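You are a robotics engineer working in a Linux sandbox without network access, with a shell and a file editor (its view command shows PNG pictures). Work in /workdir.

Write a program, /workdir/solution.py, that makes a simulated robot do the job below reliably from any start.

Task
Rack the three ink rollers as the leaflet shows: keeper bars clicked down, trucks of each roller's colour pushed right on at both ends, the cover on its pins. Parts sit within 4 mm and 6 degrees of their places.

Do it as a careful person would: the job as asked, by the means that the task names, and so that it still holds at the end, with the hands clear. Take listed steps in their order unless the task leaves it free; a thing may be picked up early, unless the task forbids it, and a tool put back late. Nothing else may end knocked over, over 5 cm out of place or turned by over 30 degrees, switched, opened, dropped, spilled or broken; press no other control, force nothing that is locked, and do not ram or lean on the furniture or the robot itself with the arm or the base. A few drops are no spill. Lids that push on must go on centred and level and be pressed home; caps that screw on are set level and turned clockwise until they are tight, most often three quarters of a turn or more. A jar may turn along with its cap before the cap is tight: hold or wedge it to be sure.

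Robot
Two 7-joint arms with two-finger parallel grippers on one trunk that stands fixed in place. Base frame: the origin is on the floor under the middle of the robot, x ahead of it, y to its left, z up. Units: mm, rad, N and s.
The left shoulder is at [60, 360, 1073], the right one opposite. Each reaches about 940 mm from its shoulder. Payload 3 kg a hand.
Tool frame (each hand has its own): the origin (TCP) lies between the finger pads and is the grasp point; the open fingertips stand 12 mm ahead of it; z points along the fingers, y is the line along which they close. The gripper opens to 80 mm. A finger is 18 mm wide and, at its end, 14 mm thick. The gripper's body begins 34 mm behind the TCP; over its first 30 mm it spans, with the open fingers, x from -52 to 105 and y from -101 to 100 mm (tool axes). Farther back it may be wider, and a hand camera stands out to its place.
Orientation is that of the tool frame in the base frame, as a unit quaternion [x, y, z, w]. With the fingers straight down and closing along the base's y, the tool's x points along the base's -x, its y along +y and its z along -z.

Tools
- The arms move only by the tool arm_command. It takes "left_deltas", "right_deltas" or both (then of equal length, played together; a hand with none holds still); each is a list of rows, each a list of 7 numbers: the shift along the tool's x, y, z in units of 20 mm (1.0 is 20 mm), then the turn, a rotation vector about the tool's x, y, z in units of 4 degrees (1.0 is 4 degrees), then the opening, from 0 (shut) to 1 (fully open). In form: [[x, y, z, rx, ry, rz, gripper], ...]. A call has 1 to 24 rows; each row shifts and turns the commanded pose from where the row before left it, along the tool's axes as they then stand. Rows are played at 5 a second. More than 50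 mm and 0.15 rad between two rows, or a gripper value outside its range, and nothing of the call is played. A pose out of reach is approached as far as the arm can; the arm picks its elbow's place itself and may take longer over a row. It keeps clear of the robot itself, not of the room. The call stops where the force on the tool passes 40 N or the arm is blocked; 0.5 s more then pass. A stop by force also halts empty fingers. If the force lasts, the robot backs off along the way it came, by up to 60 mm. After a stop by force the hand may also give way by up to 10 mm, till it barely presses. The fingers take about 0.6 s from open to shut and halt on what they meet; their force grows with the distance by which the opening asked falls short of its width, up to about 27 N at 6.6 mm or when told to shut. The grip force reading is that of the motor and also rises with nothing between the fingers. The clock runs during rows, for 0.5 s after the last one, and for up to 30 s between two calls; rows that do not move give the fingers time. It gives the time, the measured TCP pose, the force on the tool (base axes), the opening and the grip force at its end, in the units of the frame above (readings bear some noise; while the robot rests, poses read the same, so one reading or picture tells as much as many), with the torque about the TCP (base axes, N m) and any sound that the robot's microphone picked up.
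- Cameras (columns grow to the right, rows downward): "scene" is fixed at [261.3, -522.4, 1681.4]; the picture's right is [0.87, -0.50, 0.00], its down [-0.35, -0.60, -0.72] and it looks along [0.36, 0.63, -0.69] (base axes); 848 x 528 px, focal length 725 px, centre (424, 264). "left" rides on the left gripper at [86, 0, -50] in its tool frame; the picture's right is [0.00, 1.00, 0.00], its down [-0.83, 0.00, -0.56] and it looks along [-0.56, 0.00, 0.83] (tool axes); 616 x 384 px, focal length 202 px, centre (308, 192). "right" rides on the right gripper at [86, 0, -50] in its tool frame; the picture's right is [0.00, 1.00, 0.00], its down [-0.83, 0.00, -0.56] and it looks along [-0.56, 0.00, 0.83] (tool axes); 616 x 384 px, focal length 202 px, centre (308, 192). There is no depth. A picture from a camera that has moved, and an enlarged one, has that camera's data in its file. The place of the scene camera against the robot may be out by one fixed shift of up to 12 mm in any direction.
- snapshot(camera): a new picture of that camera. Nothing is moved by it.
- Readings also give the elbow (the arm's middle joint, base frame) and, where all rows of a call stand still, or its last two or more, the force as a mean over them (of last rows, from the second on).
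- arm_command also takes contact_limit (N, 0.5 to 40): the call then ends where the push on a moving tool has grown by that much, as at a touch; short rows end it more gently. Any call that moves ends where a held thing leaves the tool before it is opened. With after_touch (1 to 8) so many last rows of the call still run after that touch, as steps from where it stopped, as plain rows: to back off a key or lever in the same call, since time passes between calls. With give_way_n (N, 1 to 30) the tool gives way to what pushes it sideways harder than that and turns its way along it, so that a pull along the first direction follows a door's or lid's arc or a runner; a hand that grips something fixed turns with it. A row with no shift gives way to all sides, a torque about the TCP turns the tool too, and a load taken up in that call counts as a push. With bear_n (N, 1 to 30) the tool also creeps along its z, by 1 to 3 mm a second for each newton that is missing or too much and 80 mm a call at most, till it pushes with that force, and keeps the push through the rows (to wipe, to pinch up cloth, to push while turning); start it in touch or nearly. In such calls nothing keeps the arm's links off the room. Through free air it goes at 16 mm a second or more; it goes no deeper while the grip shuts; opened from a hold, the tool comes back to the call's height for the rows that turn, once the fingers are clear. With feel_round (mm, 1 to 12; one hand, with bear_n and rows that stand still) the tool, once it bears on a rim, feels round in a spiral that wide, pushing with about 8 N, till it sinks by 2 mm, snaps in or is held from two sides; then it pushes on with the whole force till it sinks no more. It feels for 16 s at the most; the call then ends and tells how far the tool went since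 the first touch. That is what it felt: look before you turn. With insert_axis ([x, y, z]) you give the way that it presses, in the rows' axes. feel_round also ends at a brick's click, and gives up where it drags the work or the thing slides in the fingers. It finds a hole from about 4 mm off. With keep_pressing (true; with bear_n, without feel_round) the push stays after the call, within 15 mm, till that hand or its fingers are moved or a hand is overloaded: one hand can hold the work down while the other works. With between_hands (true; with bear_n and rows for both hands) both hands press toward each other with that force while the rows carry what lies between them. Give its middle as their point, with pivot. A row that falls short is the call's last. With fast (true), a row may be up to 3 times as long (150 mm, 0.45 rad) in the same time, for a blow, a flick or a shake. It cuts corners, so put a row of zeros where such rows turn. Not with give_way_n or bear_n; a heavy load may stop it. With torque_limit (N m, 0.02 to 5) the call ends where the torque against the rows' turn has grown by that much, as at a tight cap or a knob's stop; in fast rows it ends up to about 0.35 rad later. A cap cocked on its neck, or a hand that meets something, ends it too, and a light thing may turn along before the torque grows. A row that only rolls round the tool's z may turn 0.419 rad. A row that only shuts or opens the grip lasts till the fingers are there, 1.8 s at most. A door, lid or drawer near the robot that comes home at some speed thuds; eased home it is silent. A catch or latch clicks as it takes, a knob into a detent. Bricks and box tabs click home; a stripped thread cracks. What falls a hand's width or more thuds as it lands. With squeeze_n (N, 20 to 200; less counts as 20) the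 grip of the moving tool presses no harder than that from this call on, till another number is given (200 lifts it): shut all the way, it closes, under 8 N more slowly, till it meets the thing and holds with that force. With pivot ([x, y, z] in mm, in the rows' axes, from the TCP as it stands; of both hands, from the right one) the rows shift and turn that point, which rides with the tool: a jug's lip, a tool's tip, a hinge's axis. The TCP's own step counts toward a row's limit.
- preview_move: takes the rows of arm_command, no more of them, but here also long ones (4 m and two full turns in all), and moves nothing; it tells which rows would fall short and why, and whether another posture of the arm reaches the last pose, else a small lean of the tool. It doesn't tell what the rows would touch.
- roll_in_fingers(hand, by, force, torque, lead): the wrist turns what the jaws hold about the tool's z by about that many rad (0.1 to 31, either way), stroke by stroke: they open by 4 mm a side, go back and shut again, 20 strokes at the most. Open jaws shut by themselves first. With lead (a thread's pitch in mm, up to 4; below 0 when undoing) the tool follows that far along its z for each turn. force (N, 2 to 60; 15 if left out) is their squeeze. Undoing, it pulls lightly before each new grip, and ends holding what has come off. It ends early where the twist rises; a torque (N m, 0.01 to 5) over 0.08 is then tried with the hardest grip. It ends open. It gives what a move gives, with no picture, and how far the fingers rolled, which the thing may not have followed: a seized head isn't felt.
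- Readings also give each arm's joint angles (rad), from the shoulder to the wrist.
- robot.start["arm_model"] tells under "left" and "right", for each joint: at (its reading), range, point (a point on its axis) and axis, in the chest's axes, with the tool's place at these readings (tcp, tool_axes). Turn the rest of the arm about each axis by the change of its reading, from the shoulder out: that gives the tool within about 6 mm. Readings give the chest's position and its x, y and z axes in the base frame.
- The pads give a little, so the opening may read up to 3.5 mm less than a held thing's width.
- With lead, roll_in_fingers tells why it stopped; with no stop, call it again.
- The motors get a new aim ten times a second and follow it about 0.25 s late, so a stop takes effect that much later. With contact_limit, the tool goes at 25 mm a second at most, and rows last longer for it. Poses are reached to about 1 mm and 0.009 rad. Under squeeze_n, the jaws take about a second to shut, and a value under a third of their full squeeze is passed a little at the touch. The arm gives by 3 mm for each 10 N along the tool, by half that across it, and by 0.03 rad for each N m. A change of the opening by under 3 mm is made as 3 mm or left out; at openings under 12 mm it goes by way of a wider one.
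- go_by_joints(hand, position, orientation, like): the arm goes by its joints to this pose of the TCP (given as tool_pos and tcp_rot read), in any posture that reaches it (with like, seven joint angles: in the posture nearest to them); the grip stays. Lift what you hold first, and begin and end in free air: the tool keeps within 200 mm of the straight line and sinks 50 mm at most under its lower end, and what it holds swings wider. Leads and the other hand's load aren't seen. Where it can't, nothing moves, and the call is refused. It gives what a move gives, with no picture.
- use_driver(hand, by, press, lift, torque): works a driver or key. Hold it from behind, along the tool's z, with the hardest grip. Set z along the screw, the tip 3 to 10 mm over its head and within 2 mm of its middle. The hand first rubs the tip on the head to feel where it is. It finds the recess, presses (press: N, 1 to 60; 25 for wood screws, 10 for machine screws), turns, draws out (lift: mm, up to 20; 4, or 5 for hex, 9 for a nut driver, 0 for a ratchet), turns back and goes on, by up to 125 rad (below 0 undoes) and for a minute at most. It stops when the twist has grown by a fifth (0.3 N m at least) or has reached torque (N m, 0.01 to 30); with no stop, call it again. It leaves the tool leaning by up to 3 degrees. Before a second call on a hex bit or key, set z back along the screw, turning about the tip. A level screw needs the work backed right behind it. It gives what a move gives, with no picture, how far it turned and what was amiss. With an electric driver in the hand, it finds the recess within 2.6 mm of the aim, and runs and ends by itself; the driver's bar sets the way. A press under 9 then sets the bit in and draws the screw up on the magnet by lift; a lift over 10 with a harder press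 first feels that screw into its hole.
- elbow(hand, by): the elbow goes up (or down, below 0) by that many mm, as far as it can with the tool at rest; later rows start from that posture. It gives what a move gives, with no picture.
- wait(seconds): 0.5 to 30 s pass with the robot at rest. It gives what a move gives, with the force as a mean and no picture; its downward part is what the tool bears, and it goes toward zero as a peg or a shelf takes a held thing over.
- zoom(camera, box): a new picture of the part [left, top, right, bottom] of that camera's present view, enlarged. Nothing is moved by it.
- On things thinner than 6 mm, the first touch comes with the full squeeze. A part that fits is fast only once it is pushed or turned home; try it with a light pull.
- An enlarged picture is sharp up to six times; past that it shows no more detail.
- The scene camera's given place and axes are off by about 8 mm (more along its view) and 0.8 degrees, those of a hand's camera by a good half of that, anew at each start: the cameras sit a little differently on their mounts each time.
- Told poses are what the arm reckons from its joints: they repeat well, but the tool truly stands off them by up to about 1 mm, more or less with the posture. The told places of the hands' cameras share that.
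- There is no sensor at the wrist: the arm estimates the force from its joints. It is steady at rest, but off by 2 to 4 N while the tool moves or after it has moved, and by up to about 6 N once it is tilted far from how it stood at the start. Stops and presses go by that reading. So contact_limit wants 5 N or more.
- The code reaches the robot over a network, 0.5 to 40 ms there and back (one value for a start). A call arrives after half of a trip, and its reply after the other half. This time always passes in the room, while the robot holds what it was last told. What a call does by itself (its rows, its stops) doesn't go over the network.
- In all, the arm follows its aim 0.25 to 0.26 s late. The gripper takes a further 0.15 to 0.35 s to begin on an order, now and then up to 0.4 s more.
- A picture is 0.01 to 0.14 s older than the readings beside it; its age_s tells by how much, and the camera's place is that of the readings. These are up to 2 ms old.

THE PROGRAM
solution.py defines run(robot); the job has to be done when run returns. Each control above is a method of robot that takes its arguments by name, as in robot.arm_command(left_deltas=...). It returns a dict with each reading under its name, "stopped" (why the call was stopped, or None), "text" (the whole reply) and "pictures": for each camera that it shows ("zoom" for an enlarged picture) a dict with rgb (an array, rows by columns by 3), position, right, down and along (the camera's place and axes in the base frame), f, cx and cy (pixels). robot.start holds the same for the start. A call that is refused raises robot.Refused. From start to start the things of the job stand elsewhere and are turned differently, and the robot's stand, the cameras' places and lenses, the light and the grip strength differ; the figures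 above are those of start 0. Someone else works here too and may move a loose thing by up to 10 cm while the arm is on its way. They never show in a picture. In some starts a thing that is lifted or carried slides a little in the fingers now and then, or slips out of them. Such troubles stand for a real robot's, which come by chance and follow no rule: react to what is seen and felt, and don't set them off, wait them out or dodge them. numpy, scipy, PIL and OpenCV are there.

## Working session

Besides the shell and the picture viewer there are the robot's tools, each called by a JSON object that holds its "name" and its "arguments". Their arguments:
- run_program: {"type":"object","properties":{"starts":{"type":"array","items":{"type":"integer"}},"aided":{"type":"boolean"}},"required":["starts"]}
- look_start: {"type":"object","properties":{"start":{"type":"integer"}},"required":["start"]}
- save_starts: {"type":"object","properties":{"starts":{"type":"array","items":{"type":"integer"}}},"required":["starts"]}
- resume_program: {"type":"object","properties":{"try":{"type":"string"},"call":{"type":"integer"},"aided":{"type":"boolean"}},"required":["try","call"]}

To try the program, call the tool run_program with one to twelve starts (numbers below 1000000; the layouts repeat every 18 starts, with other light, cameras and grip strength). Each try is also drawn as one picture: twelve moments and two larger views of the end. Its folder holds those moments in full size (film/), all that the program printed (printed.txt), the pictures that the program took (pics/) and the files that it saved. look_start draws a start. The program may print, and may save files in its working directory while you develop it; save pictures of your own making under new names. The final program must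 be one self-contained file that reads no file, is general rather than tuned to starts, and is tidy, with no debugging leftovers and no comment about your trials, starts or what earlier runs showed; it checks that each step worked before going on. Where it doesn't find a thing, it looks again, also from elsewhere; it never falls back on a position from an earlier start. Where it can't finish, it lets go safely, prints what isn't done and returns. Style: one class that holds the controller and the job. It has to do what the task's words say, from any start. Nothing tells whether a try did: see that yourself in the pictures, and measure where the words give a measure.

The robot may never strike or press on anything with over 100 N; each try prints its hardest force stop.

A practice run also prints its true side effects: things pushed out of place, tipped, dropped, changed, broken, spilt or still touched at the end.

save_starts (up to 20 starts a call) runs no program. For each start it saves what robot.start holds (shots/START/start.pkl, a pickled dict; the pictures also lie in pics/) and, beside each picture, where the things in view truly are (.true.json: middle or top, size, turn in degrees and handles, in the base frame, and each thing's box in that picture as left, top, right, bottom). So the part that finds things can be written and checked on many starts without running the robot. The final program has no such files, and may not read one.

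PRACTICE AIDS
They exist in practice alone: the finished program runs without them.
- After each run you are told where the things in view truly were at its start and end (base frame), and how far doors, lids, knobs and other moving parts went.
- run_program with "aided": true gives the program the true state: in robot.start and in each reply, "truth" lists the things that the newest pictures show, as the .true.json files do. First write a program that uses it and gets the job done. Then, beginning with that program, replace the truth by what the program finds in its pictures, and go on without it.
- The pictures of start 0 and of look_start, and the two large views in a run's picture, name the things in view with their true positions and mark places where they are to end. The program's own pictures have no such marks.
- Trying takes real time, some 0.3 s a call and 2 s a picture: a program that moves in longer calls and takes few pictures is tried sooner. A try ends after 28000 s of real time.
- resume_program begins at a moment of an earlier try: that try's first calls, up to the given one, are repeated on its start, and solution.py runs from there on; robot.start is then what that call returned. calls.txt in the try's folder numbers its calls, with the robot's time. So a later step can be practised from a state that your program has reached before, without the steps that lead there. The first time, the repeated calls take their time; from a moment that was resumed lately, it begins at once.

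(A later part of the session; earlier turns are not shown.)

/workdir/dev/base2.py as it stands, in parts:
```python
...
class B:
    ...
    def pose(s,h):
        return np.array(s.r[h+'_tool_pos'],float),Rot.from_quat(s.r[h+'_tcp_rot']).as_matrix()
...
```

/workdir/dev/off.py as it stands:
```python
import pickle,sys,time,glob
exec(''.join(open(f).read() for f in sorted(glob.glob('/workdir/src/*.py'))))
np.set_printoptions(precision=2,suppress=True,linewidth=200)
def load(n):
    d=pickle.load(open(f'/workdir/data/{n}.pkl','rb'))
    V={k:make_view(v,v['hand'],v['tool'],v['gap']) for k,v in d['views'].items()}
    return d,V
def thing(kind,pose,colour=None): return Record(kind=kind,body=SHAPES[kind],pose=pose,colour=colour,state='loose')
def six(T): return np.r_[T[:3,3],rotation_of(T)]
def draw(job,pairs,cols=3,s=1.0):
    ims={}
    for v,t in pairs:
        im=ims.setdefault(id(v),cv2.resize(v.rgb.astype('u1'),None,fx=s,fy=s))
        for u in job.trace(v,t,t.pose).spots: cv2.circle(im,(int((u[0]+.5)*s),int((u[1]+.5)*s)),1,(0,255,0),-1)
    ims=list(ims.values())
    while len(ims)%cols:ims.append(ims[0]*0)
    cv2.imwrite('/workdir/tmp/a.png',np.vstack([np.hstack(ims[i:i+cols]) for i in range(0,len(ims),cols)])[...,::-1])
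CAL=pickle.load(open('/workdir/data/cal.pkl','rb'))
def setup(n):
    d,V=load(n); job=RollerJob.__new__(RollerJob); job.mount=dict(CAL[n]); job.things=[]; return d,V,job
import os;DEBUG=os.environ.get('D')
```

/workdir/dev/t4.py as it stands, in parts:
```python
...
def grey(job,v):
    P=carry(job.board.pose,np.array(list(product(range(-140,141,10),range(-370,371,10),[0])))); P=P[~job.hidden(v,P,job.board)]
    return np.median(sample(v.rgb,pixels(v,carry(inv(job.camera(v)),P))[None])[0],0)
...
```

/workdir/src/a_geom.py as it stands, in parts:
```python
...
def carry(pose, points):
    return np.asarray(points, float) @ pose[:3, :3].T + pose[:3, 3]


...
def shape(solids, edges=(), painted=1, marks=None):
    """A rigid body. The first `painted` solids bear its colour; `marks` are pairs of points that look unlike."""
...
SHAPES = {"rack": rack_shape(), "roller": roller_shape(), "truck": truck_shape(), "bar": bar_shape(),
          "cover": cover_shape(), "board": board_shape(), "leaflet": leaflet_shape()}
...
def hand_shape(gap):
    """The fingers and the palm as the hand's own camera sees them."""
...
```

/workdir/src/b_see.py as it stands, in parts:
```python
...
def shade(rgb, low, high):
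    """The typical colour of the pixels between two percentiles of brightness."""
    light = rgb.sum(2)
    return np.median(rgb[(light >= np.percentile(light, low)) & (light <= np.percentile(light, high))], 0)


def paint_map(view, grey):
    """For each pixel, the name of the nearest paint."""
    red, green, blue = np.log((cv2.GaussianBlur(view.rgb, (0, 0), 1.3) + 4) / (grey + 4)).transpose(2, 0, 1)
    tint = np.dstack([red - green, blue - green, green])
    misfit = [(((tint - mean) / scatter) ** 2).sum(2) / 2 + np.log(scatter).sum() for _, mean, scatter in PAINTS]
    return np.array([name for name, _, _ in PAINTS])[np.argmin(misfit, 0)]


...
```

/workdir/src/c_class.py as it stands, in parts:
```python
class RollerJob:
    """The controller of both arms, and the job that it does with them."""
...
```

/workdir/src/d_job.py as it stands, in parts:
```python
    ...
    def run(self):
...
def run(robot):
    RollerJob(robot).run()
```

{"name": "run_program", "arguments": {"starts": [54,57,60,61,70,71], "aided": true}}

```text
start 54: the program ran to its end; ended at 880 s after 548 calls; force stops 0; side effects: none; picture: runs/018_start54/film.png
truly, at the start (base frame, mm): black ink roller middle [697.0, 484.0, 773.0], turned 0.0 degrees; black roller truck middle [771.0, -15.0, 766.0], turned -90.0 degrees; black roller truck middle [824.0, -65.0, 766.0], turned -90.0 degrees; red ink roller middle [697.0, 424.0, 773.0], turned 0.0 degrees; red roller truck middle [771.0, -65.0, 766.0], turned -90.0 degrees; red roller truck middle [824.0, -115.0, 766.0], turned -90.0 degrees; blue ink roller middle [697.0, 544.0, 773.0], turned 0.0 degrees; blue roller truck middle [771.0, -115.0, 766.0], turned -90.0 degrees; blue roller truck middle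 [833.0, 62.0, 766.0], turned 25.0 degrees; dust cover middle [642.0, -70.0, 774.0], turned -90.0 degrees; keeper bar middle [782.0, 210.0, 762.0], turned 0.0 degrees; keeper bar middle [821.0, 246.0, 759.0], turned 71.0 degrees; roller rack middle [652.0, 210.0, 789.0], turned -90.0 degrees
truly, at the end (base frame, mm): black ink roller middle [597.0, 211.0, 808.0], turned -90.0 degrees; black roller truck middle [597.0, 307.0, 807.0], turned -90.0 degrees; black roller truck middle [597.0, 112.0, 807.0], turned -90.0 degrees; red ink roller middle [653.0, 211.0, 808.0], turned -90.0 degrees; red roller truck middle [653.0, 307.0, 807.0], turned -90.0 degrees; red roller truck middle [653.0, 112.0, 807.0], turned -90.0 degrees; blue ink roller middle [709.0, 211.0, 808.0], turned -90.0 degrees; blue roller truck middle [709.0, 307.0, 807.0], turned 90.0 degrees; blue roller truck middle [709.0, 112.0, 807.0], turned -90.0 degrees; dust cover middle [652.0, 210.0, 844.0], turned -90.0 degrees; keeper bar middle [653.0, 293.0, 829.0], turned -90.0 degrees; keeper bar middle [653.0, 126.0, 829.0], turned -90.0 degrees; roller rack middle [653.0, 210.0, 789.0], turned -90.0 degrees
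Setback: the roller slipped out of the fingers.
Setback: the cover slipped out of the fingers.
The rollers are racked and covered.
time 880 cpu 87

start 57: the program ran to its end; ended at 807 s after 308 calls; force stops 0; side effects: none; picture: runs/018_start57/film.png
truly, at the start (base frame, mm): black ink roller middle [647.0, 434.0, 773.0], turned 0.0 degrees; black roller truck middle [684.0, 55.0, 766.0], turned -167.0 degrees; black roller truck middle [776.0, -115.0, 766.0], turned -90.0 degrees; red ink roller middle [647.0, 374.0, 773.0], turned 0.0 degrees; red roller truck middle [721.0, -115.0, 766.0], turned -90.0 degrees; red roller truck middle [776.0, -165.0, 766.0], turned -90.0 degrees; blue ink roller middle [647.0, 494.0, 773.0], turned 0.0 degrees; blue roller truck middle [723.0, -165.0, 766.0], turned -90.0 degrees; blue roller truck middle [773.0, 17.0, 766.0], turned 88.0 degrees; dust cover middle [592.0, -120.0, 774.0], turned -90.0 degrees; keeper bar middle [737.0, 194.0, 759.0], turned 177.0 degrees; keeper bar middle [777.0, 160.0, 762.0], turned 0.0 degrees; roller rack middle [602.0, 160.0, 789.0], turned -90.0 degrees; roller board middle [647.0, 160.0, 757.0], turned -90.0 degrees
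truly, at the end (base frame, mm): black ink roller middle [546.0, 162.0, 808.0], turned -90.0 degrees; black roller truck middle [685.0, 55.0, 766.0], turned -167.0 degrees; black roller truck middle [776.0, -115.0, 766.0], turned -90.0 degrees; red ink roller middle [431.0, 38.0, 754.0], turned -76.0 degrees; red roller truck middle [721.0, -115.0, 766.0], turned -90.0 degrees; red roller truck middle [776.0, -165.0, 766.0], turned -90.0 degrees; blue ink roller middle [647.0, 494.0, 773.0], turned 0.0 degrees; blue roller truck middle [723.0, -165.0, 766.0], turned -90.0 degrees; blue roller truck middle [773.0, 17.0, 766.0], turned 88.0 degrees; dust cover middle [592.0, -120.0, 774.0], turned -90.0 degrees; keeper bar middle [392.0, 480.0, 750.0], turned 0.0 degrees; keeper bar middle [777.0, 160.0, 762.0], turned 0.0 degrees; roller rack middle [602.0, 160.0, 789.0], turned -90.0 degrees
Setback: the truck isn't where it was.
Setback: the red roller isn't in its seat.
Setback: the roller isn't where it was.
Setback: there is no clear way to take the roller.
Giving up: the red roller is nowhere to be seen.
Not done: the red roller, the blue roller, the left keeper bar, the right keeper bar, the left black truck, the left red truck, the left blue truck, the right black truck, the right red truck, the right blue truck, the cover.
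time 807 cpu 533

start 60: the program ran to its end; ended at 396 s after 269 calls; force stops 14, the hardest at 52 N; side effects: rr red truck2 is still touched; picture: runs/018_start60/film.png
truly, at the start (base frame, mm): black ink roller middle [647.0, 434.0, 773.0], turned 0.0 degrees; black roller truck middle [753.0, -2.0, 766.0], turned 174.0 degrees; black roller truck middle [775.0, -128.0, 767.0], turned -149.0 degrees; red ink roller middle [647.0, 374.0, 773.0], turned 0.0 degrees; red roller truck middle [722.0, -101.0, 766.0], turned 20.0 degrees; red roller truck middle [776.0, -165.0, 766.0], turned -90.0 degrees; blue ink roller middle [647.0, 494.0, 773.0], turned 0.0 degrees; blue roller truck middle [723.0, -165.0, 766.0], turned -90.0 degrees; blue roller truck middle [787.0, -12.0, 766.0], turned 30.0 degrees; dust cover middle [592.0, -120.0, 774.0], turned -90.0 degrees; keeper bar middle [732.0, 160.0, 762.0], turned 0.0 degrees; keeper bar middle [777.0, 160.0, 762.0], turned 0.0 degrees; roller rack middle [602.0, 160.0, 789.0], turned -90.0 degrees; roller board middle [647.0, 160.0, 757.0], turned -90.0 degrees; roller leaflet middle [926.0, 84.0, 873.0], turned -91.0 degrees
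truly, at the end (base frame, mm): black ink roller middle [546.0, 161.0, 808.0], turned -90.0 degrees; black roller truck middle [392.0, 26.0, 754.0], turned -180.0 degrees; black roller truck middle [775.0, -128.0, 766.0], turned -155.0 degrees; red ink roller middle [602.0, 161.0, 808.0], turned -90.0 degrees; red roller truck middle [722.0, -101.0, 766.0], turned 20.0 degrees; red roller truck middle [393.0, 35.0, 780.0], turned 0.0 degrees; blue ink roller middle [658.0, 160.0, 808.0], turned 90.0 degrees; blue roller truck middle [723.0, -165.0, 766.0], turned -90.0 degrees; blue roller truck middle [787.0, -12.0, 766.0], turned 30.0 degrees; dust cover middle [592.0, -120.0, 774.0], turned -90.0 degrees; keeper bar middle [602.0, 77.0, 829.0], turned -90.0 degrees; keeper bar middle [602.0, 244.0, 829.0], turned 90.0 degrees; roller rack middle [602.0, 160.0, 789.0], turned -90.0 degrees; roller board middle [647.0, 160.0, 757.0], turned -90.0 degrees
(stopped in row 3 (right hand): the force on the tool passed its limit at 46 N (the readings are from after the stop); the commanded pose is now the measured one).
Setback: the right hand didn't get where it was sent (stopped in row 3 (right hand): the force on the tool passed its limit at 46 N (the readings are from after the stop); the commanded pose is now the measured one).
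Setback: the right hand didn't get where it was sent (stopped in row 3 (right hand): the force on the tool passed its limit at 45 N (the readings are from after the stop); the commanded pose is now the measured one).
Setback: the right hand didn't get where it was sent (stopped in row 3 (right hand): the force on the tool passed its limit at 49 N (the readings are from after the stop); the commanded pose is now the measured one).
Setback: the right hand didn't get where it was sent (stopped in row 3 (right hand): the force on the tool passed its limit at 49 N (the readings are from after the stop); the commanded pose is now the measured one).
Setback: the right hand didn't get where it was sent (stopped in row 3 (right hand): the force on the tool passed its limit at 49 N (the readings are from after the stop); the commanded pose is now the measured one).
Setback: the right hand didn't get where it was sent (stopped in row 3 (right hand): the force on the tool passed its limit at 47 N (the readings are from after the stop); the commanded pose is now the measured one).
Setback: the right hand didn't get where it was sent (stopped in row 3 (right hand): the force on the tool passed its limit at 45 N (the readings are from after the stop); the commanded pose is now the measured one).
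Setback: the right hand didn't get where it was sent (stopped in row 3 (right hand): the force on the tool passed its limit at 48 N (the readings are from after the stop); the commanded pose is now the measured one).
Setback: the right hand didn't get where it was sent (stopped in row 3 (right hand): the force on the tool passed its limit at 46 N (the readings are from after the stop); the commanded pose is now the measured one).
Setback: the right hand didn't get where it was sent (stopped in row 3 (right hand): the force on the tool passed its limit at 46 N (the readings are from after the stop); the commanded pose is now the measured one).
Not done: the left black truck, the left red truck, the left blue truck, the right black truck, the right red truck, the right blue truck, the cover.
time 396 cpu 40

start 61: the program ran to its end; ended at 63 s after 33 calls; force stops 0; side effects: none; picture: runs/018_start61/film.png
truly, at the start (base frame, mm): black ink roller middle [697.0, 484.0, 773.0], turned 0.0 degrees; black roller truck middle [799.0, 4.0, 767.0], turned 124.0 degrees; black roller truck middle [825.0, -65.0, 766.0], turned -90.0 degrees; red ink roller middle [697.0, 424.0, 773.0], turned 0.0 degrees; red roller truck middle [747.0, -62.0, 766.0], turned -171.0 degrees; red roller truck middle [825.0, -115.0, 766.0], turned -90.0 degrees; blue ink roller middle [697.0, 544.0, 773.0], turned 0.0 degrees; blue roller truck middle [772.0, -115.0, 766.0], turned -90.0 degrees; blue roller truck middle [834.0, 66.0, 766.0], turned 97.0 degrees; dust cover middle [642.0, -70.0, 774.0], turned -90.0 degrees; keeper bar middle [782.0, 210.0, 762.0], turned 0.0 degrees; keeper bar middle [830.0, 291.0, 759.0], turned 89.0 degrees; roller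 rack middle [652.0, 210.0, 789.0], turned -90.0 degrees; roller board middle [697.0, 210.0, 757.0], turned -90.0 degrees
truly, at the end (base frame, mm): black ink roller middle [697.0, 484.0, 773.0], turned 0.0 degrees; black roller truck middle [799.0, 4.0, 767.0], turned 124.0 degrees; black roller truck middle [825.0, -65.0, 766.0], turned -90.0 degrees; red ink roller middle [697.0, 424.0, 773.0], turned 0.0 degrees; red roller truck middle [747.0, -62.0, 766.0], turned -171.0 degrees; red roller truck middle [825.0, -115.0, 766.0], turned -90.0 degrees; blue ink roller middle [697.0, 544.0, 773.0], turned 0.0 degrees; blue roller truck middle [772.0, -115.0, 766.0], turned -90.0 degrees; blue roller truck middle [834.0, 66.0, 766.0], turned 97.0 degrees; dust cover middle [642.0, -70.0, 774.0], turned -90.0 degrees; keeper bar middle [782.0, 210.0, 762.0], turned 0.0 degrees; keeper bar middle [830.0, 291.0, 759.0], turned 89.0 degrees; roller rack middle [652.0, 210.0, 789.0], turned -90.0 degrees
Setback: the rack isn't to be seen.
Setback: the rack isn't to be seen.
Setback: the rack isn't to be seen.
Not done: the whole job.
time 64 cpu 22

start 70: the program ran to its end; ended at 375 s after 239 calls; force stops 0; side effects: none; picture: runs/018_start70/film.png
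truly, at the start (base frame, mm): black ink roller middle [697.0, 484.0, 773.0], turned 0.0 degrees; black roller truck middle [744.0, 56.0, 766.0], turned 67.0 degrees; black roller truck middle [824.0, -65.0, 766.0], turned -90.0 degrees; red ink roller middle [697.0, 424.0, 773.0], turned 0.0 degrees; red roller truck middle [771.0, -65.0, 766.0], turned -90.0 degrees; red roller truck middle [824.0, -115.0, 766.0], turned -90.0 degrees; blue ink roller middle [697.0, 544.0, 773.0], turned 0.0 degrees; blue roller truck middle [771.0, -115.0, 766.0], turned -90.0 degrees; blue roller truck middle [797.0, 21.0, 766.0], turned -179.0 degrees; dust cover middle [642.0, -70.0, 774.0], turned -90.0 degrees; keeper bar middle [785.0, 223.0, 759.0], turned 4.0 degrees; keeper bar middle [827.0, 210.0, 762.0], turned 0.0 degrees; roller rack middle [652.0, 210.0, 789.0], turned -90.0 degrees; roller board middle [697.0, 210.0, 757.0], turned -90.0 degrees
truly, at the end (base frame, mm): black ink roller middle [596.0, 210.0, 808.0], turned -90.0 degrees; black roller truck middle [747.0, 55.0, 766.0], turned 67.0 degrees; black roller truck middle [824.0, -65.0, 766.0], turned -90.0 degrees; red ink roller middle [652.0, 210.0, 808.0], turned 90.0 degrees; red roller truck middle [771.0, -65.0, 766.0], turned -90.0 degrees; red roller truck middle [824.0, -115.0, 766.0], turned -90.0 degrees; blue ink roller middle [697.0, 544.0, 773.0], turned 0.0 degrees; blue roller truck middle [771.0, -115.0, 766.0], turned -90.0 degrees; blue roller truck middle [797.0, 18.0, 766.0], turned -179.0 degrees; dust cover middle [642.0, -70.0, 774.0], turned -90.0 degrees; keeper bar middle [443.0, 530.0, 750.0], turned 0.0 degrees; keeper bar middle [827.0, 210.0, 762.0], turned 0.0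 degrees; roller rack middle [652.0, 210.0, 789.0], turned -90.0 degrees
Setback: the black roller won't go into its seat.
Setback: the roller isn't where it was.
Setback: the left hand didn't get where it was sent (out of reach).
Setback: the left hand didn't get where it was sent (out of reach).
Setback: the left hand didn't get where it was sent (out of reach).
Setback: the left hand didn't get where it was sent (out of reach).
Setback: the left hand didn't get where it was sent (out of reach).
Setback: the left hand didn't get where it was sent (out of reach).
Setback: the left hand didn't get where it was sent (out of reach).
Setback: the left hand didn't get where it was sent (out of reach).
Setback: the left hand didn't get where it was sent (out of reach).
Setback: the left hand didn't get where it was sent (out of reach).
Setback: the left hand didn't get where it was sent (out of reach).
Setback: the left hand didn't get where it was sent (out of reach).
Not done: the blue roller, the left keeper bar, the right keeper bar, the left black truck, the left red truck, the left blue truck, the right black truck, the right red truck, the right blue truck, the cover.
time 375 cpu 41

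start 71: the program ran to its end; ended at 1200 s after 697 calls; force stops 0; side effects: none; picture: runs/018_start71/film.png
truly, at the start (base frame, mm): black ink roller middle [647.0, 434.0, 773.0], turned 0.0 degrees; black roller truck middle [731.0, -28.0, 766.0], turned 120.0 degrees; black roller truck middle [776.0, -115.0, 766.0], turned -90.0 degrees; red ink roller middle [647.0, 374.0, 773.0], turned 0.0 degrees; red roller truck middle [723.0, -115.0, 766.0], turned -90.0 degrees; red roller truck middle [776.0, -165.0, 766.0], turned -90.0 degrees; blue ink roller middle [647.0, 494.0, 773.0], turned 0.0 degrees; blue roller truck middle [723.0, -165.0, 766.0], turned -90.0 degrees; blue roller truck middle [751.0, 28.0, 766.0], turned 147.0 degrees; dust cover middle [592.0, -120.0, 774.0], turned -90.0 degrees; keeper bar middle [719.0, 181.0, 759.0], turned 74.0 degrees; keeper bar middle [771.0, 227.0, 759.0], turned 79.0 degrees; roller rack middle [602.0, 160.0, 789.0], turned -90.0 degrees; roller board middle [647.0, 160.0, 757.0], turned -90.0 degrees
truly, at the end (base frame, mm): black ink roller middle [546.0, 161.0, 808.0], turned -90.0 degrees; black roller truck middle [732.0, -28.0, 766.0], turned 120.0 degrees; black roller truck middle [546.0, 258.0, 807.0], turned 90.0 degrees; red ink roller middle [602.0, 159.0, 808.0], turned -90.0 degrees; red roller truck middle [602.0, 258.0, 807.0], turned 90.0 degrees; red roller truck middle [776.0, -165.0, 766.0], turned -90.0 degrees; blue ink roller middle [659.0, 161.0, 808.0], turned -90.0 degrees; blue roller truck middle [723.0, -165.0, 766.0], turned -90.0 degrees; blue roller truck middle [659.0, 258.0, 807.0], turned -90.0 degrees; dust cover middle [592.0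, -120.0, 774.0], turned -90.0 degrees; keeper bar middle [602.0, 244.0, 829.0], turned -90.0 degrees; keeper bar middle [602.0, 77.0, 829.0], turned 90.0 degrees; roller rack middle [602.0, 160.0, 789.0], turned -90.0 degrees
Setback: the bar isn't where it was.
Setback: the rack isn't where it was.
Setback: the rack isn't where it was.
Setback: the roller isn't where it was.
Setback: the roller isn't where it was.
Setback: the rack isn't where it was.
Setback: the bar isn't where it was.
Setback: the bar isn't where it was.
Setback: the bar isn't where it was.
Setback: the bar isn't where it was.
Setback: the bar isn't where it was.
Setback: the truck isn't where it was.
Setback: the right hand didn't get where it was sent (out of reach).
Setback: the right hand didn't get where it was sent (out of reach).
Setback: the right hand didn't get where it was sent (out of reach).
Setback: the right hand didn't get where it was sent (out of reach).
Setback: the right hand didn't get where it was sent (out of reach).
Setback: the right hand didn't get where it was sent (out of reach).
Setback: the right hand didn't get where it was sent (out of reach).
Setback: the right hand didn't get where it was sent (out of reach).
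Setback: the right hand didn't get where it was sent (out of reach).
Setback: the right hand didn't get where it was sent (out of reach).
Setback: the right hand didn't get where it was sent (out of reach).
Setback: the right hand didn't get where it was sent (out of reach).
Not done: the right black truck, the right red truck, the right blue truck, the cover.
time 1200 cpu 429
```

```bash
cd /workdir && cat > dev/lg.sh <<'E'
#!/bin/bash
# lg.sh run pattern before after
f=$(ls -d /workdir/runs/$1*|tail -1)/log.txt
grep -n -m${5:-1} -B${3:-8} -A${4:-4} -E "$2" $f | sed -E 's/ cpu[0-9]+//; s/stopped in row/row/; s/the force on the tool changed by as much as was asked.*got/touch/; s/the commanded pose.*one//; s/ +/ /g' | cut -c1-${W:-190}
E
chmod +x dev/lg.sh; dev/lg.sh 018_start60 "passed its" 14 3; ls runs/018_start61/pics | grep png | tr '\n' ' '; python3 - <<'E'
import cv2,numpy as np,glob
f=sorted(glob.glob('/workdir/runs/018_start61/pics/*zoom.png'))[:2]+['/workdir/runs/018_start61/pics/000_scene.png']
ims=[cv2.resize(cv2.imread(x),(616,384)) for x in f]
cv2.imwrite('/workdir/tmp/a.png',np.hstack(ims))
E
```

```text
60-[298s] ! None snap
61-[300s] drive the right keeper bar True [ 0.1 -0.2 -0. ] [-7.0, 4.5, 18.6]
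62-[304s] offset 27 0.97 [ 0.2 0.2 -0.1 -0.1 0.5 -0.2] err[ 0.2 -0.9 -0.8]
63-[305s] plan black truck left final cost 9.0 g3 [398. 30.5 759.3] yaw -180 tilt 8 [546.3 263.9 813.1] yaw -90 tilt 8
64-[310s] see 28
65-[310s] lose black truck [391.7 30.5 754. ]
66-[310s] RAISE advance the truck isn't where it was
67-[311s] plan black truck right stage cost 26.3 g2 [ 779.1 -123.5 770.3] yaw 33 tilt 1 [396.5 30.1 758.3] yaw -0 tilt 0
68-[322s] see 29 black truck [ 173. -286.3 14.2] err[-0.3 1.3 0.1];
69-[322s] plan red truck right stage cost 18.8 g2 [ 774.4 -157.9 770.5] yaw 89 tilt 0 [396.5 30.1 758.3] yaw -0 tilt 0
70-[329s] see 30 red truck [ 173.9 -323.6 14.8] err[-0.5 1.1 0.6];
71-[329s] plan red truck right stage cost 15.5 g1 [ 775.6 -168.8 771.1] yaw 90 tilt 1 [386.9 30.1 758.3] yaw -0 tilt 0
72-[338s] pinched 26.9
73-[346s] held 31 1.00 [ 0.3 0. -1.3 0. 0.3 0. ] err[-1.2 1. 0.4]
74:[348s] ! row 2 (right hand): the force on the tool passed its limit at 52 N (the readings are from after the stop); 
75-[348s] RAISE put_down the right hand didn't get where it was sent (out of reach)
76-[358s] held 32 0.99 [ 0.7 -0.1 -4.7 -0. 1.2 -0.1] err[0.1 1.4 1.1]
77-[358s] ! row 4 (right hand): the force on the tool passed its limit at 42 N (the readings are from after the stop); 
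000_left.png 000_right.png 000_scene.png 004_zoom.png 006_zoom.png 009_zoom.png 011_zoom.png 014_zoom.png 016_zoom.png 019_zoom.png 021_zoom.png 024_zoom.png 026_zoom.png 029_zoom.png 031_zoom.png 034_zoom.png 036_zoom.png 039_zoom.png 
```

View /workdir/tmp/a.png

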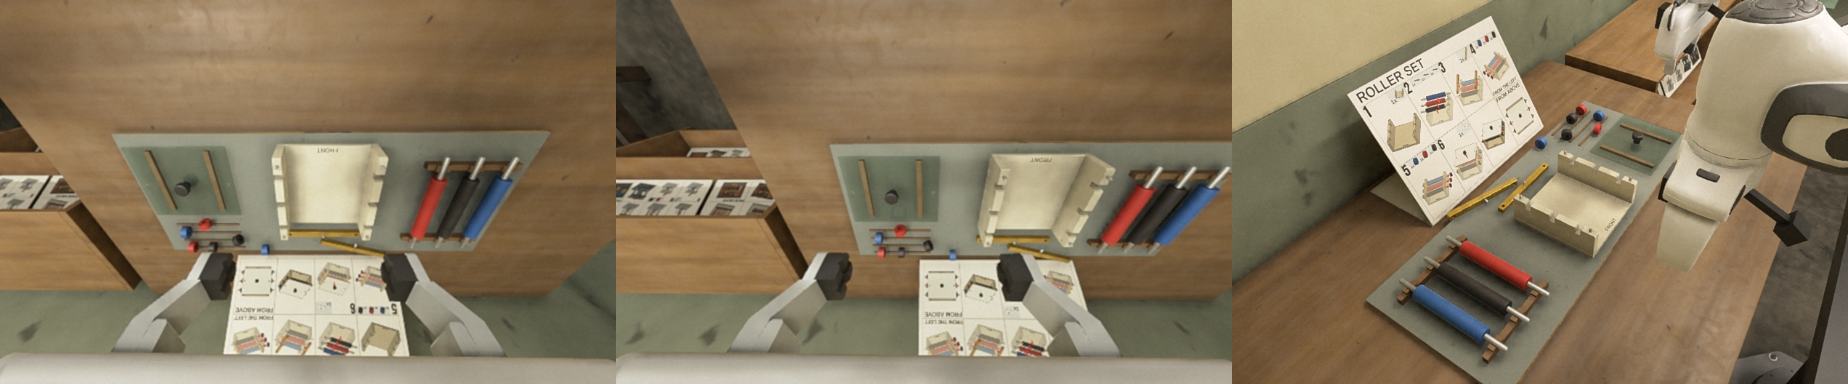

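```bash
cd /workdir && for r in 57 70 71; do echo == $r; grep -n -E "RAISE|lose" runs/018_start$r/log.txt | sed -E 's/ cpu[0-9]+//; s/ +/ /g' | cut -c1-110 | head -24; done; echo; dev/lg.sh 018_start57 "isn't in its" 9 2; dev/lg.sh 018_start70 "won't go" 8 0;  dev/lg.sh 018_start70 "out of reach" 4 3
```

```text
== 57
10:[65s] lose black truck [684.4 55.9 764.9]
11:[65s] RAISE move_out the truck isn't where it was
42:[195s] lose black truck [579.1 434. 766.4]
75:[504s] lose red roller [432.2 32.9 834.5]
76:[504s] RAISE advance the red roller isn't in its seat
77:[510s] lose red truck [578.7 374.9 765.8]
79:[524s] lose black truck [580.9 268.5 765.5]
80:[524s] lose black truck [580.8 233.6 765.4]
81:[524s] lose black truck [582.9 183.4 765.6]
82:[524s] lose black truck [583.2 206.5 765.5]
84:[527s] lose black truck [585. 106.4 765.7]
85:[527s] lose black truck [583.5 128.5 765.5]
86:[527s] lose black truck [580.8 156.5 765.5]
88:[531s] lose red truck [417.6 -2. 835.4]
89:[531s] lose red truck [398. 76.9 835.3]
90:[531s] lose red truck [410.1 27.3 835.4]
91:[531s] lose red truck [404.6 50.1 835.4]
92:[531s] lose black truck [684.6 55.3 765.1]
96:[535s] lose red roller [438.2 38.8 809.6]
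97:[535s] RAISE advance the roller isn't where it was
98:[544s] lose red truck [421.5 100.1 834.5]
99:[544s] lose red truck [437.3 32.2 810.8]
100:[544s] lose red truck [430.3 63.1 810.1]
102:[556s] lose black truck [582.9 267.5 765.4]
== 70
50:[239s] RAISE advance the black roller won't go into its seat
55:[254s] lose black roller [442.2 260.2 751.8]
56:[254s] RAISE advance the roller isn't where it was
75:[338s] RAISE advance the left hand didn't get where it was sent (out of reach)
77:[341s] RAISE advance the left hand didn't get where it was sent (out of reach)
79:[343s] RAISE advance the left hand didn't get where it was sent (out of reach)
81:[347s] RAISE advance the left hand didn't get where it was sent (out of reach)
83:[348s] RAISE advance the left hand didn't get where it was sent (out of reach)
85:[352s] RAISE advance the left hand didn't get where it was sent (out of reach)
87:[354s] RAISE advance the left hand didn't get where it was sent (out of reach)
89:[357s] RAISE advance the left hand didn't get where it was sent (out of reach)
91:[359s] RAISE advance the left hand didn't get where it was sent (out of reach)
93:[363s] RAISE advance the left hand didn't get where it was sent (out of reach)
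95:[364s] RAISE advance the left hand didn't get where it was sent (out of reach)
97:[366s] RAISE advance the left hand didn't get where it was sent (out of reach)
== 71
24:[154s] lose brass bar [394.4 390.8 747.2]
25:[154s] RAISE move_out the bar isn't where it was
52:[260s] RAISE measure_rack the rack isn't where it was
55:[299s] lose black truck [730.2 -27.8 766.8]
64:[333s] lose black truck [580.9 433.8 767.7]
80:[389s] RAISE measure_rack the rack isn't where it was
85:[433s] lose red roller [393.1 208.6 752.8]
86:[433s] RAISE advance the roller isn't where it was
89:[438s] lose red roller [392.3 126.4 754.2]
90:[438s] RAISE advance the roller isn't where it was
104:[492s] lose red truck [580.1 373.6 767.1]
119:[550s] RAISE measure_rack the rack isn't where it was
131:[634s] lose blue truck [579.6 493.5 767.1]
133:[634s] lose brass bar [394. 479.7 757. ]
134:[634s] RAISE advance the bar isn't where it was
156:[738s] lose brass bar [405.4 481.1 747.8]
157:[738s] RAISE advance the bar isn't where it was
161:[750s] lose brass bar [405.1 481.1 747.7]
162:[750s] RAISE advance the bar isn't where it was
166:[761s] lose brass bar [405.1 481.3 747.5]
167:[761s] RAISE advance the bar isn't where it was
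171:[773s] lose brass bar [405.1 480.8 747.5]
172:[773s] RAISE advance the bar isn't where it was
217:[987s] lose red truck [447.1 138.7 754.9]

67-[384s] ! row 3 (left hand): touch None
68-[385s] drive the red roller False [1.5 0.3 8.6] [-0.4, 0.3, 0.5]
69-[389s] rack 31 0.61 moved 85.5 err[-82.5 -23.7 2.9]
70-[421s] rack 32 0.59 moved 65.4 err[-127.3 -71.4 2.9]
71-[454s] rack 33 0.54 moved 69.9 err[-169.5 -127. 2.8]
72-[454s] held 34 1.00 [12. -0.5 3.3 -0.1 16.8 -0.7] err[-0.6 -4.5 -8.4]
73-[500s] drive the red roller True [-1.2 -1.8 -2.9] [0.2, -0.5, -1.4]
74-[504s] offset 35 0.30 None err[ 1.2 -5.1 80.5]
75-[504s] lose red roller [432.2 32.9 834.5]
76:[504s] RAISE advance the red roller isn't in its seat
77-[510s] lose red truck [578.7 374.9 765.8]
78-[510s] see 36 black truck [205. 188.3 11.4] err[-104.1 213.5 -0.5]; black truck [166.5 30.8 11.6] err[-100. 51.4 -0.3]; black truck [170.8 52.5 11.4] err[-101.5 73.5 -0.5]; black truck [1
42-[209s] drive the black roller False [-0.2 1.1 7.7] [-1.3, 1.5, 1.5]
43-[213s] rack 17 0.65 moved 0.3 err[0. 0.4 0.3]
44-[213s] held 18 0.68 [-2.5 -0.1 7.7 -0.1 19.1 -0.2] err[ -0.5 -14.2 -8.1]
45-[222s] drive the black roller False [0.4 0.4 6.8] [-6.3, 0.5, 10.9]
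46-[226s] rack 19 0.66 moved 0.1 err[0.1 0.5 0.2]
47-[226s] held 20 0.70 [-2.4 -0.2 8.4 -0.1 18.7 -0.2] err[ -0.2 -15. -7.9]
48-[236s] ! row 8 (left hand): touch None
49-[238s] drive the black roller False [-0.2 -0.1 5.3] [1.6, -1.5, 0.9]
50:[239s] RAISE advance the black roller won't go into its seat
71-[318s] held 30 0.85 [ 0.1 -0. -1.1 0. -0.2 -0.1] err[ 0.3 -0.2 -0.2]
72-[326s] drive the red roller True [-0.1 -0.6 -0.1] [-1.9, 0.1, 3.0]
73-[330s] offset 31 0.86 [-0.3 -0.5 -0.4 -0.1 0. -0.1] err[-0.1 -0.1 -0.3]
74-[332s] plan blue roller left final cost 4.8 g0 [696.8 544.7 771.8] yaw -180 tilt 0 [708.2 210.5 807.9] yaw -90 tilt 8
75:[338s] RAISE advance the left hand didn't get where it was sent (out of reach)
76-[339s] plan blue roller left final cost 2.7 g0 [696.8 544.7 771.8] yaw -180 tilt 0 [708.2 210.5 807.9] yaw -90 tilt 8
77-[341s] RAISE advance the left hand didn't get where it was sent (out of reach)
78-[341s] plan blue roller left final cost 2.5 g0 [696.8 544.7 771.8] yaw -180 tilt 0 [708.2 210.5 807.9] yaw -90 tilt 8
```

```bash
cd /workdir && sed -n 58,68p runs/018_start57/log.txt | sed -E 's/ cpu[0-9]+//; s/ +/ /g' | cut -c1-130; sed -n 33,41p runs/018_start70/log.txt | sed -E 's/ cpu[0-9]+//; s/ +/ /g' | cut -c1-130;  sed -n 48,52p runs/018_start71/log.txt | sed -E 's/ cpu[0-9]+//; s/ +/ /g' | cut -c1-130; ls runs/018_start71 | grep fail.jpg; cat > dev/mo.py <<'E'
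import sys,glob,cv2,numpy as np
ims=[]
for a in sys.argv[1:]:
    if '_' in a: d=sorted(glob.glob('/workdir/runs/'+a.replace('_','_start')))[-1]
    else: ims.append(cv2.imread(glob.glob(f'{d}/o{int(a):03d}_*')[0]))
ims=[cv2.resize(np.pad(i[:384,:616],((0,max(0,384-i.shape[0])),(0,max(0,616-i.shape[1])),(0,0))),None,fx=.8,fy=.8,interpolation=cv2.INTER_AREA) for i in ims]
c=min(3,len(ims))
while len(ims)%c: ims.append(ims[0]*0)
cv2.imwrite('/workdir/tmp/a.png',np.vstack([np.hstack(ims[i:i+c]) for i in range(0,len(ims),c)]))
E
python3 dev/mo.py 018_57 29 30 31 018_70 17 18 018_71 $(ls runs/018_start71 | grep fail.jpg | head -1 | cut -c2-4)
```

```text
[248s] rack 24 0.51 moved 76.9 err[-71.9 29.1 0.6]
[280s] rack 25 0.56 moved 72.5 err[-2.5 8.1 2.5]
[312s] rack 26 0.56 moved 57.4 err[-54. 33.5 2.4]
[312s] held 27 0.62 [ 7.4 -0.5 2.3 -0.1 16.7 -0.9] err[-1.6 -9. -5.7]
[342s] ! stopped in row 8 (left hand): the force on the tool changed by as much as was asked; the commanded pose now lies on the r
[344s] drive the red roller False [ 0.9 1.2 21.3] [-0.9, 0.6, -0.9]
[347s] rack 28 0.56 moved 56.6 err[-3.2 8.5 3. ]
[373s] rack 29 0.66 moved 2.2 err[-2.4 6.4 3. ]
[373s] held 30 0.74 [ 7.7 -0.6 -1.3 -0.1 15.9 -0.4] err[-1.1 -8.2 -1. ]
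[384s] ! stopped in row 3 (left hand): the force on the tool changed by as much as was asked; the commanded pose now lies on the r
[385s] drive the red roller False [1.5 0.3 8.6] [-0.4, 0.3, 0.5]
[176s] ! stopped in row 14 (left hand): the force on the tool changed by as much as was asked; the commanded pose now lies on the 
[180s] drive the black roller False [-0.1 -0.2 11.6] [1.0, 0.1, -0.2]
[183s] rack 13 0.86 moved 0.2 err[0.2 0.4 0.3]
[183s] held 14 0.68 [-1.2 0.1 2.6 -0. 13.6 0.1] err[ -0.2 -11.8 -3.7]
[193s] ! stopped in row 3 (left hand): the force on the tool changed by as much as was asked; the commanded pose now lies on the r
[194s] drive the black roller False [-0.2 -1.5 9.6] [-0.7, 0.6, 1.4]
[197s] rack 15 0.68 moved 0.2 err[0.3 0.5 0.5]
[197s] held 16 0.68 [-2.2 -0.1 5.4 -0. 17.5 -0.1] err[ 0.2 -13.5 -6.3]
[208s] ! stopped in row 3 (left hand): the force on the tool changed by as much as was asked; the commanded pose now lies on the r
[250s] rack 18 0.59 moved 0.8 err[ 0.5 -1.3 1.4]
[250s] held 19 0.67 [ 9.1 0.2 -5.1 0. 12.5 0.4] err[ 0.7 -4.3 2.9]
[254s] ! stopped in row 13 (left hand): the force on the tool changed by as much as was asked; the commanded pose now lies on the 
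[257s] drive the black roller False [ 0.4 1. 13.7] [-1.0, 0.5, -1.0]
[260s] RAISE measure_rack the rack isn't where it was
o020_fail.jpg
o032_fail.jpg
o049_fail.jpg
```

View /workdir/tmp/a.png

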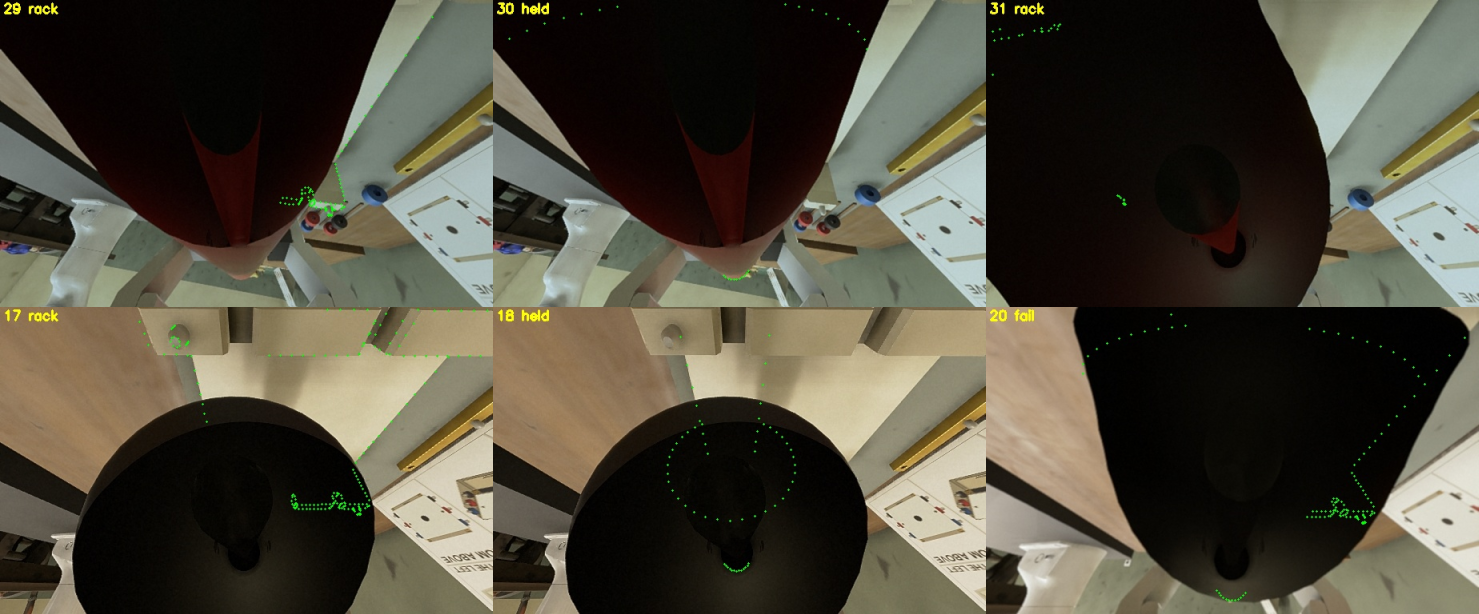

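```bash
cd /workdir && sed -i 's/stopped in row\/row/stopped in row\/row/' dev/lg.sh; W=120 dev/lg.sh 018_start70 "drive the black roller False" 7 0;  W=120 dev/lg.sh 018_start57 "rack 2[0-9] .* moved [0-9][0-9]" 9 0; W=120 dev/lg.sh 018_start71 "rack 18" 3 0; W=120 dev/lg.sh 018_start54 "roller slipped" 4 7; python3 dev/mo.py 018_70 11 12 14 018_71 18 19 018_57 22
```

```text
23-[143s] plan black roller left final cost 1.7 g0 [697. 484.6 771.7] yaw 0 tilt 0 [595.9 210. 807.7] yaw -90 tilt 0
24-[146s] see 8 black roller [ 56. 274.7 20.8] err[10.4 0.9 -0.4];
25-[146s] plan black roller left final cost 0.2 g0 [707.4 484.9 772.6] yaw 0 tilt 0 [595.9 210. 807.7] yaw -90 tilt 0
26-[155s] pinched 27.4
27-[162s] rack 9 0.84 moved 0.7 err[0. 0.6 0.6]
28-[162s] held 10 0.62 [-0.1 0. 0.5 0. 0. 0.3] err[ 0.1 -9.9 0.1]
29-[165s] ! row 14 (left hand): touch None
30:[169s] drive the black roller False [ 0.4 -0.1 11.5] [0.0, 0.9, -1.2]
49-[220s] drive the red roller False [-0.1 -0.3 11.3] [0.0, -0.3, -1.5]
50-[223s] rack 20 0.77 moved 0.2 err[-0.3 0.6 0.3]
51-[223s] held 21 0.72 [ 7.9 -0.2 -0.7 -0.1 7.5 -0.5] err[-0.8 -8.3 -1. ]
52-[230s] drive the red roller False [-0.2 0.7 10.7] [-2.5, 0.0, 5.4]
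53-[233s] rack 22 0.63 moved 0.5 err[-0.6 0.2 0.3]
54-[233s] held 23 0.78 [ 6.5 -0.2 -1.3 -0.1 14.5 -0.8] err[-0.6 -8.7 -2.1]
55-[240s] ! row 14 (left hand): touch None
56-[243s] ! row 3 (left hand): touch None
57-[244s] drive the red roller False [ 0.1 -1.7 10.5] [-1.0, 1.8, 1.5]
58:[248s] rack 24 0.51 moved 76.9 err[-71.9 29.1 0.6]
45-[238s] held 17 0.65 [ 7.8 0.1 -3.1 0. 9.4 0.1] err[ 0.8 -5.4 1.3]
46-[244s] ! row 14 (left hand): touch None
47-[247s] drive the black roller False [ 0.1 -2. 12.7] [0.5, -0.6, -1.6]
48:[250s] rack 18 0.59 moved 0.8 err[ 0.5 -1.3 1.4]
43-[240s] rack 17 0.94 moved 0.2 err[-0.1 0.1 0.6]
44-[240s] held 18 0.79 [ 0.4 -0.1 0.7 -0. -0.7 0.2] err[-0.5 -0. -0.6]
45-[241s] ! row 4 (left hand): the held thing left the tool; 
46-[243s] lose blue roller [708.2 210.4 836.7]
47:[243s] RAISE advance the roller slipped out of the fingers
48-[248s] see 19 blue roller [55.9 0.2 58.6] err[-0.1 1.4 2.6]; black truck [-29.8 -63.3 26.2] err[-148.7 161.7 12.2];
49-[248s] plan blue roller left final cost 6.1 g0 [707.9 210.4 810.6] yaw -90 tilt 8 [708. 210.2 808. ] yaw -90 tilt 8
50-[254s] see 20 blue roller [56.5 -0.6 58.3] err[0.5 0.5 2.3];
51-[254s] plan blue roller left final cost 4.2 g0 [708.5 209.5 810.3] yaw -90 tilt 8 [708. 210.2 808. ] yaw -90 tilt 8
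52-[268s] pinched 27.3
53-[272s] rack 21 0.92 moved 0.3 err[ 0.1 -0. 0.4]
54-[272s] held 22 0.77 [-0.2 -0.1 2. 0. -0.6 -0. ] err[-0.1 -0.8 0.8]
```

View /workdir/tmp/a.png

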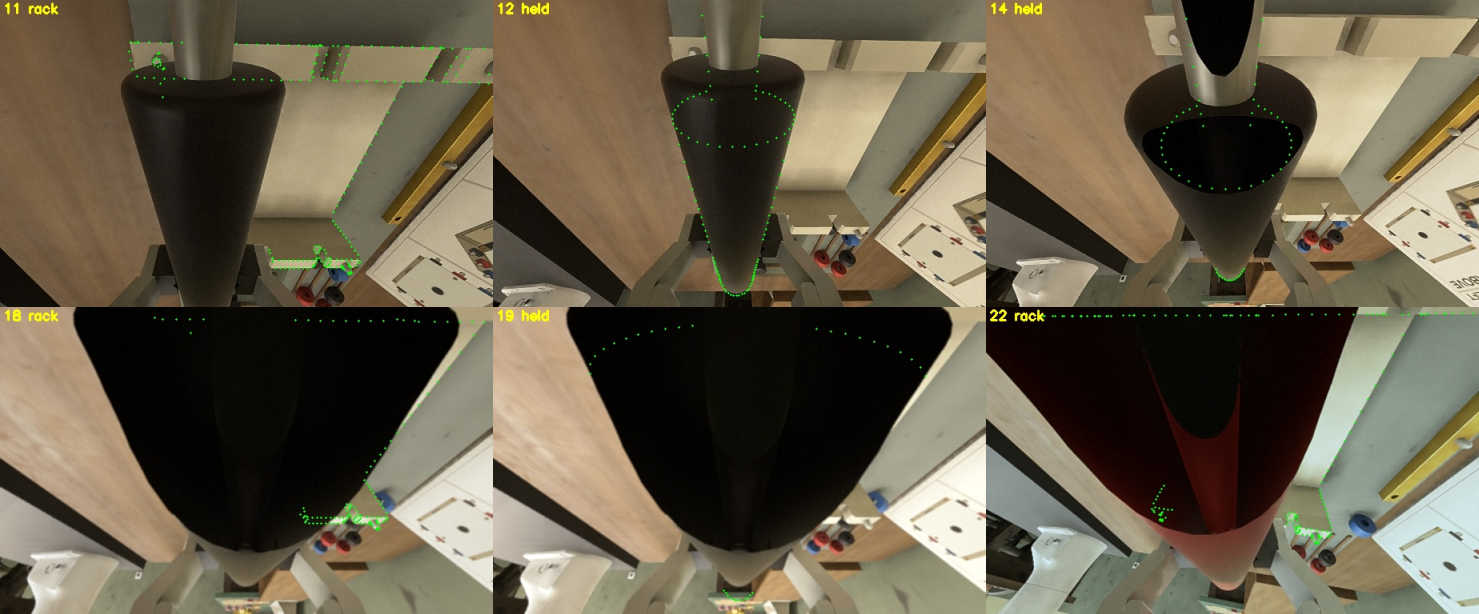

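```bash
cd /workdir && W=150 dev/lg.sh 018_start71 "out of reach" 5 4; cat > dev/rp.py <<'E'
exec(open('/workdir/dev/off.py').read())
import zlib
def restore(f):
    v,st=pickle.loads(zlib.decompress(open(f,'rb').read()))
    job=RollerJob.__new__(RollerJob); vars(job).update(st)
    v.rgb=cv2.imdecode(v.png,1).astype(np.float32); v.tones=cv2.GaussianBlur(16*np.sqrt(v.rgb+4),(0,0),.8)
    v.fingers=Record(body=hand_shape(v.gap),pose=v.tool)
    for t in job.things: t.body=SHAPES[t.kind]
    job.robot=Record(Refused=KeyError); return job,v
def dump(run,n): return restore(glob.glob(f"/workdir/runs/{run.replace('_','_start')}/s{int(n):03d}_*")[0])
def terr(job,t,pose=None):
    c=carry(t.pose if pose is None else pose,[0,0,{'cover':14,'bar':10.5,'rack':37}.get(t.kind,0)])
    cand=[c-x['centre'] for x in job.truth if x['name'].endswith(t.kind) and (t.kind in('bar','cover','rack') or t.colour in x['name'])]
    return min(cand,key=norm) if cand else np.full(3,99.)
COL={"grey":(128,128,128),"wood":(120,70,30),"green":(0,160,0),"pale":(255,255,200),"black":(0,0,0),"red":(255,0,0),"blue":(0,0,255),"brass":(255,200,0)}
def pm(v,grey):
    p=paint_map(v,grey); o=np.zeros(p.shape+(3,),'u1')
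    for k,c in COL.items(): o[p==k]=c
    return o
def tile(ims,c=3,s=.8):
    ims=[cv2.resize(np.pad(i[:384,:616],((0,max(0,384-i.shape[0])),(0,max(0,616-i.shape[1])),(0,0))),None,fx=s,fy=s,interpolation=cv2.INTER_AREA) for i in ims]
    while len(ims)%c: ims.append(ims[0]*0)
    cv2.imwrite('/workdir/tmp/a.png',np.vstack([np.hstack(ims[i:i+c]) for i in range(0,len(ims),c)])[...,::-1])
E
grep -n -B1 "lose brass bar\|lose red roller\|lose black roller \[442\|lose black truck \[684.4" runs/018_start{57,70,71}/log.txt | grep " see " | sed -E 's/ cpu[0-9]+//; s/ +/ /g' | cut -c1-100 | head -12
```

```text
262-[1168s] see 108 black truck [ 131.1 -185.8 12.1] err[-0.2 0.4 0. ];
263-[1168s] plan black truck right final cost 17.2 g5 [735.8 -34.3 771.8] yaw 121 tilt 16 [545.2 54.1 815.4] yaw 90 tilt 16
264-[1168s] preview right hand would fall short: row 6 (row 6: joint 1, 2 at its end (1 is at the shoulder); short by 10.0 mm and 0.0 rad; another pos
265-[1168s] preview right hand would fall short: row 6 (row 6: joint 1, 2 at its end (1 is at the shoulder); short by 10.0 mm and 0.0 rad; another pos
266-[1168s] plan black truck right final cost 18.8 g1 [734.8 -31.4 770.5] yaw 121 tilt 8 [545.2 57.1 814.1] yaw 90 tilt 0
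267:[1172s] RAISE advance the right hand didn't get where it was sent (out of reach)
268-[1172s] plan black truck right final cost 19.0 g1 [734.8 -31.4 770.5] yaw 121 tilt 8 [545.2 57.1 814.1] yaw 90 tilt 0
269-[1174s] RAISE advance the right hand didn't get where it was sent (out of reach)
270-[1175s] plan black truck right final cost 19.2 g1 [734.8 -31.4 770.5] yaw 121 tilt 8 [545.2 57.1 814.1] yaw 90 tilt 0
271-[1177s] RAISE advance the right hand didn't get where it was sent (out of reach)
runs/018_start57/log.txt-9-[65s] see 4
runs/018_start57/log.txt-95-[535s] see 40 red truck [ 7. 67.6 80.1] err[-299.5 215.1 68.5]; red truc
runs/018_start57/log.txt-123-[590s] see 47 red roller [-2.6 15.6 23.1] err[-5.1 9.4 23.4]; black tru
runs/018_start70/log.txt-54-[254s] see 22
runs/018_start71/log.txt-23-[154s] see 8
runs/018_start71/log.txt-84-[433s] see 34 red roller [-210.3 -33.4 1.9] err[0.3 5.4 0.2];
runs/018_start71/log.txt-88-[438s] see 35 red roller [-212.7 -57.5 2. ] err[-0.2 -0.7 0.3];
runs/018_start71/log.txt-132-[634s] see 55
runs/018_start71/log.txt-155-[738s] see 64
runs/018_start71/log.txt-160-[750s] see 66
runs/018_start71/log.txt-165-[761s] see 68
runs/018_start71/log.txt-170-[773s] see 70
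```

```bash
cd /workdir && sed -n 264p runs/018_start71/log.txt; python3 - <<'E'
exec(open('dev/rp.py').read())
ims=[[],[]]
for r,n in (('018_57',4),('018_70',22),('018_71',8),('018_60',28)):
    job,v=dump(r,n); ims[0].append(v.rgb.astype('u1')); ims[1].append(pm(v,job.grey[v.hand])); print(r,job.grey)
rgb=cv2.imread('runs/018_start61/pics/004_zoom.png')[...,::-1].astype('f4'); v=Record(rgb=rgb); g=shade(rgb,94,99)/np.exp((.55,.5,.48)); print(g, rgb[160:230,245:262].mean((0,1)))
ims[0].append(rgb.astype('u1')); ims[1].append(pm(v,g))
tile(ims[0]+ims[1],5,.6)
E
```

```text
[1168s cpu425]    preview right hand would fall short: row 6 (row 6: joint 1, 2 at its end (1 is at the shoulder); short by 10.0 mm and 0.0 rad; another posture of the arm reaches the last pose)
018_57 {'left': array([ 91.42, 100.52,  89.86], dtype=float32), 'right': array([98.06, 94.54, 80.82], dtype=float32)}
018_70 {'left': array([110.68, 106.21,  85.97], dtype=float32), 'right': array([115.72, 108.75,  88.91], dtype=float32)}
018_71 {'left': array([102.54,  99.83,  84.94], dtype=float32), 'right': array([114.95, 108.62,  93.18], dtype=float32)}
018_60 {'left': array([107.8 , 108.  ,  92.45], dtype=float32), 'right': array([100.11,  99.05,  84.34], dtype=float32)}
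[128.66 132.22 120.66] [152.41 152.9  132.53]
```

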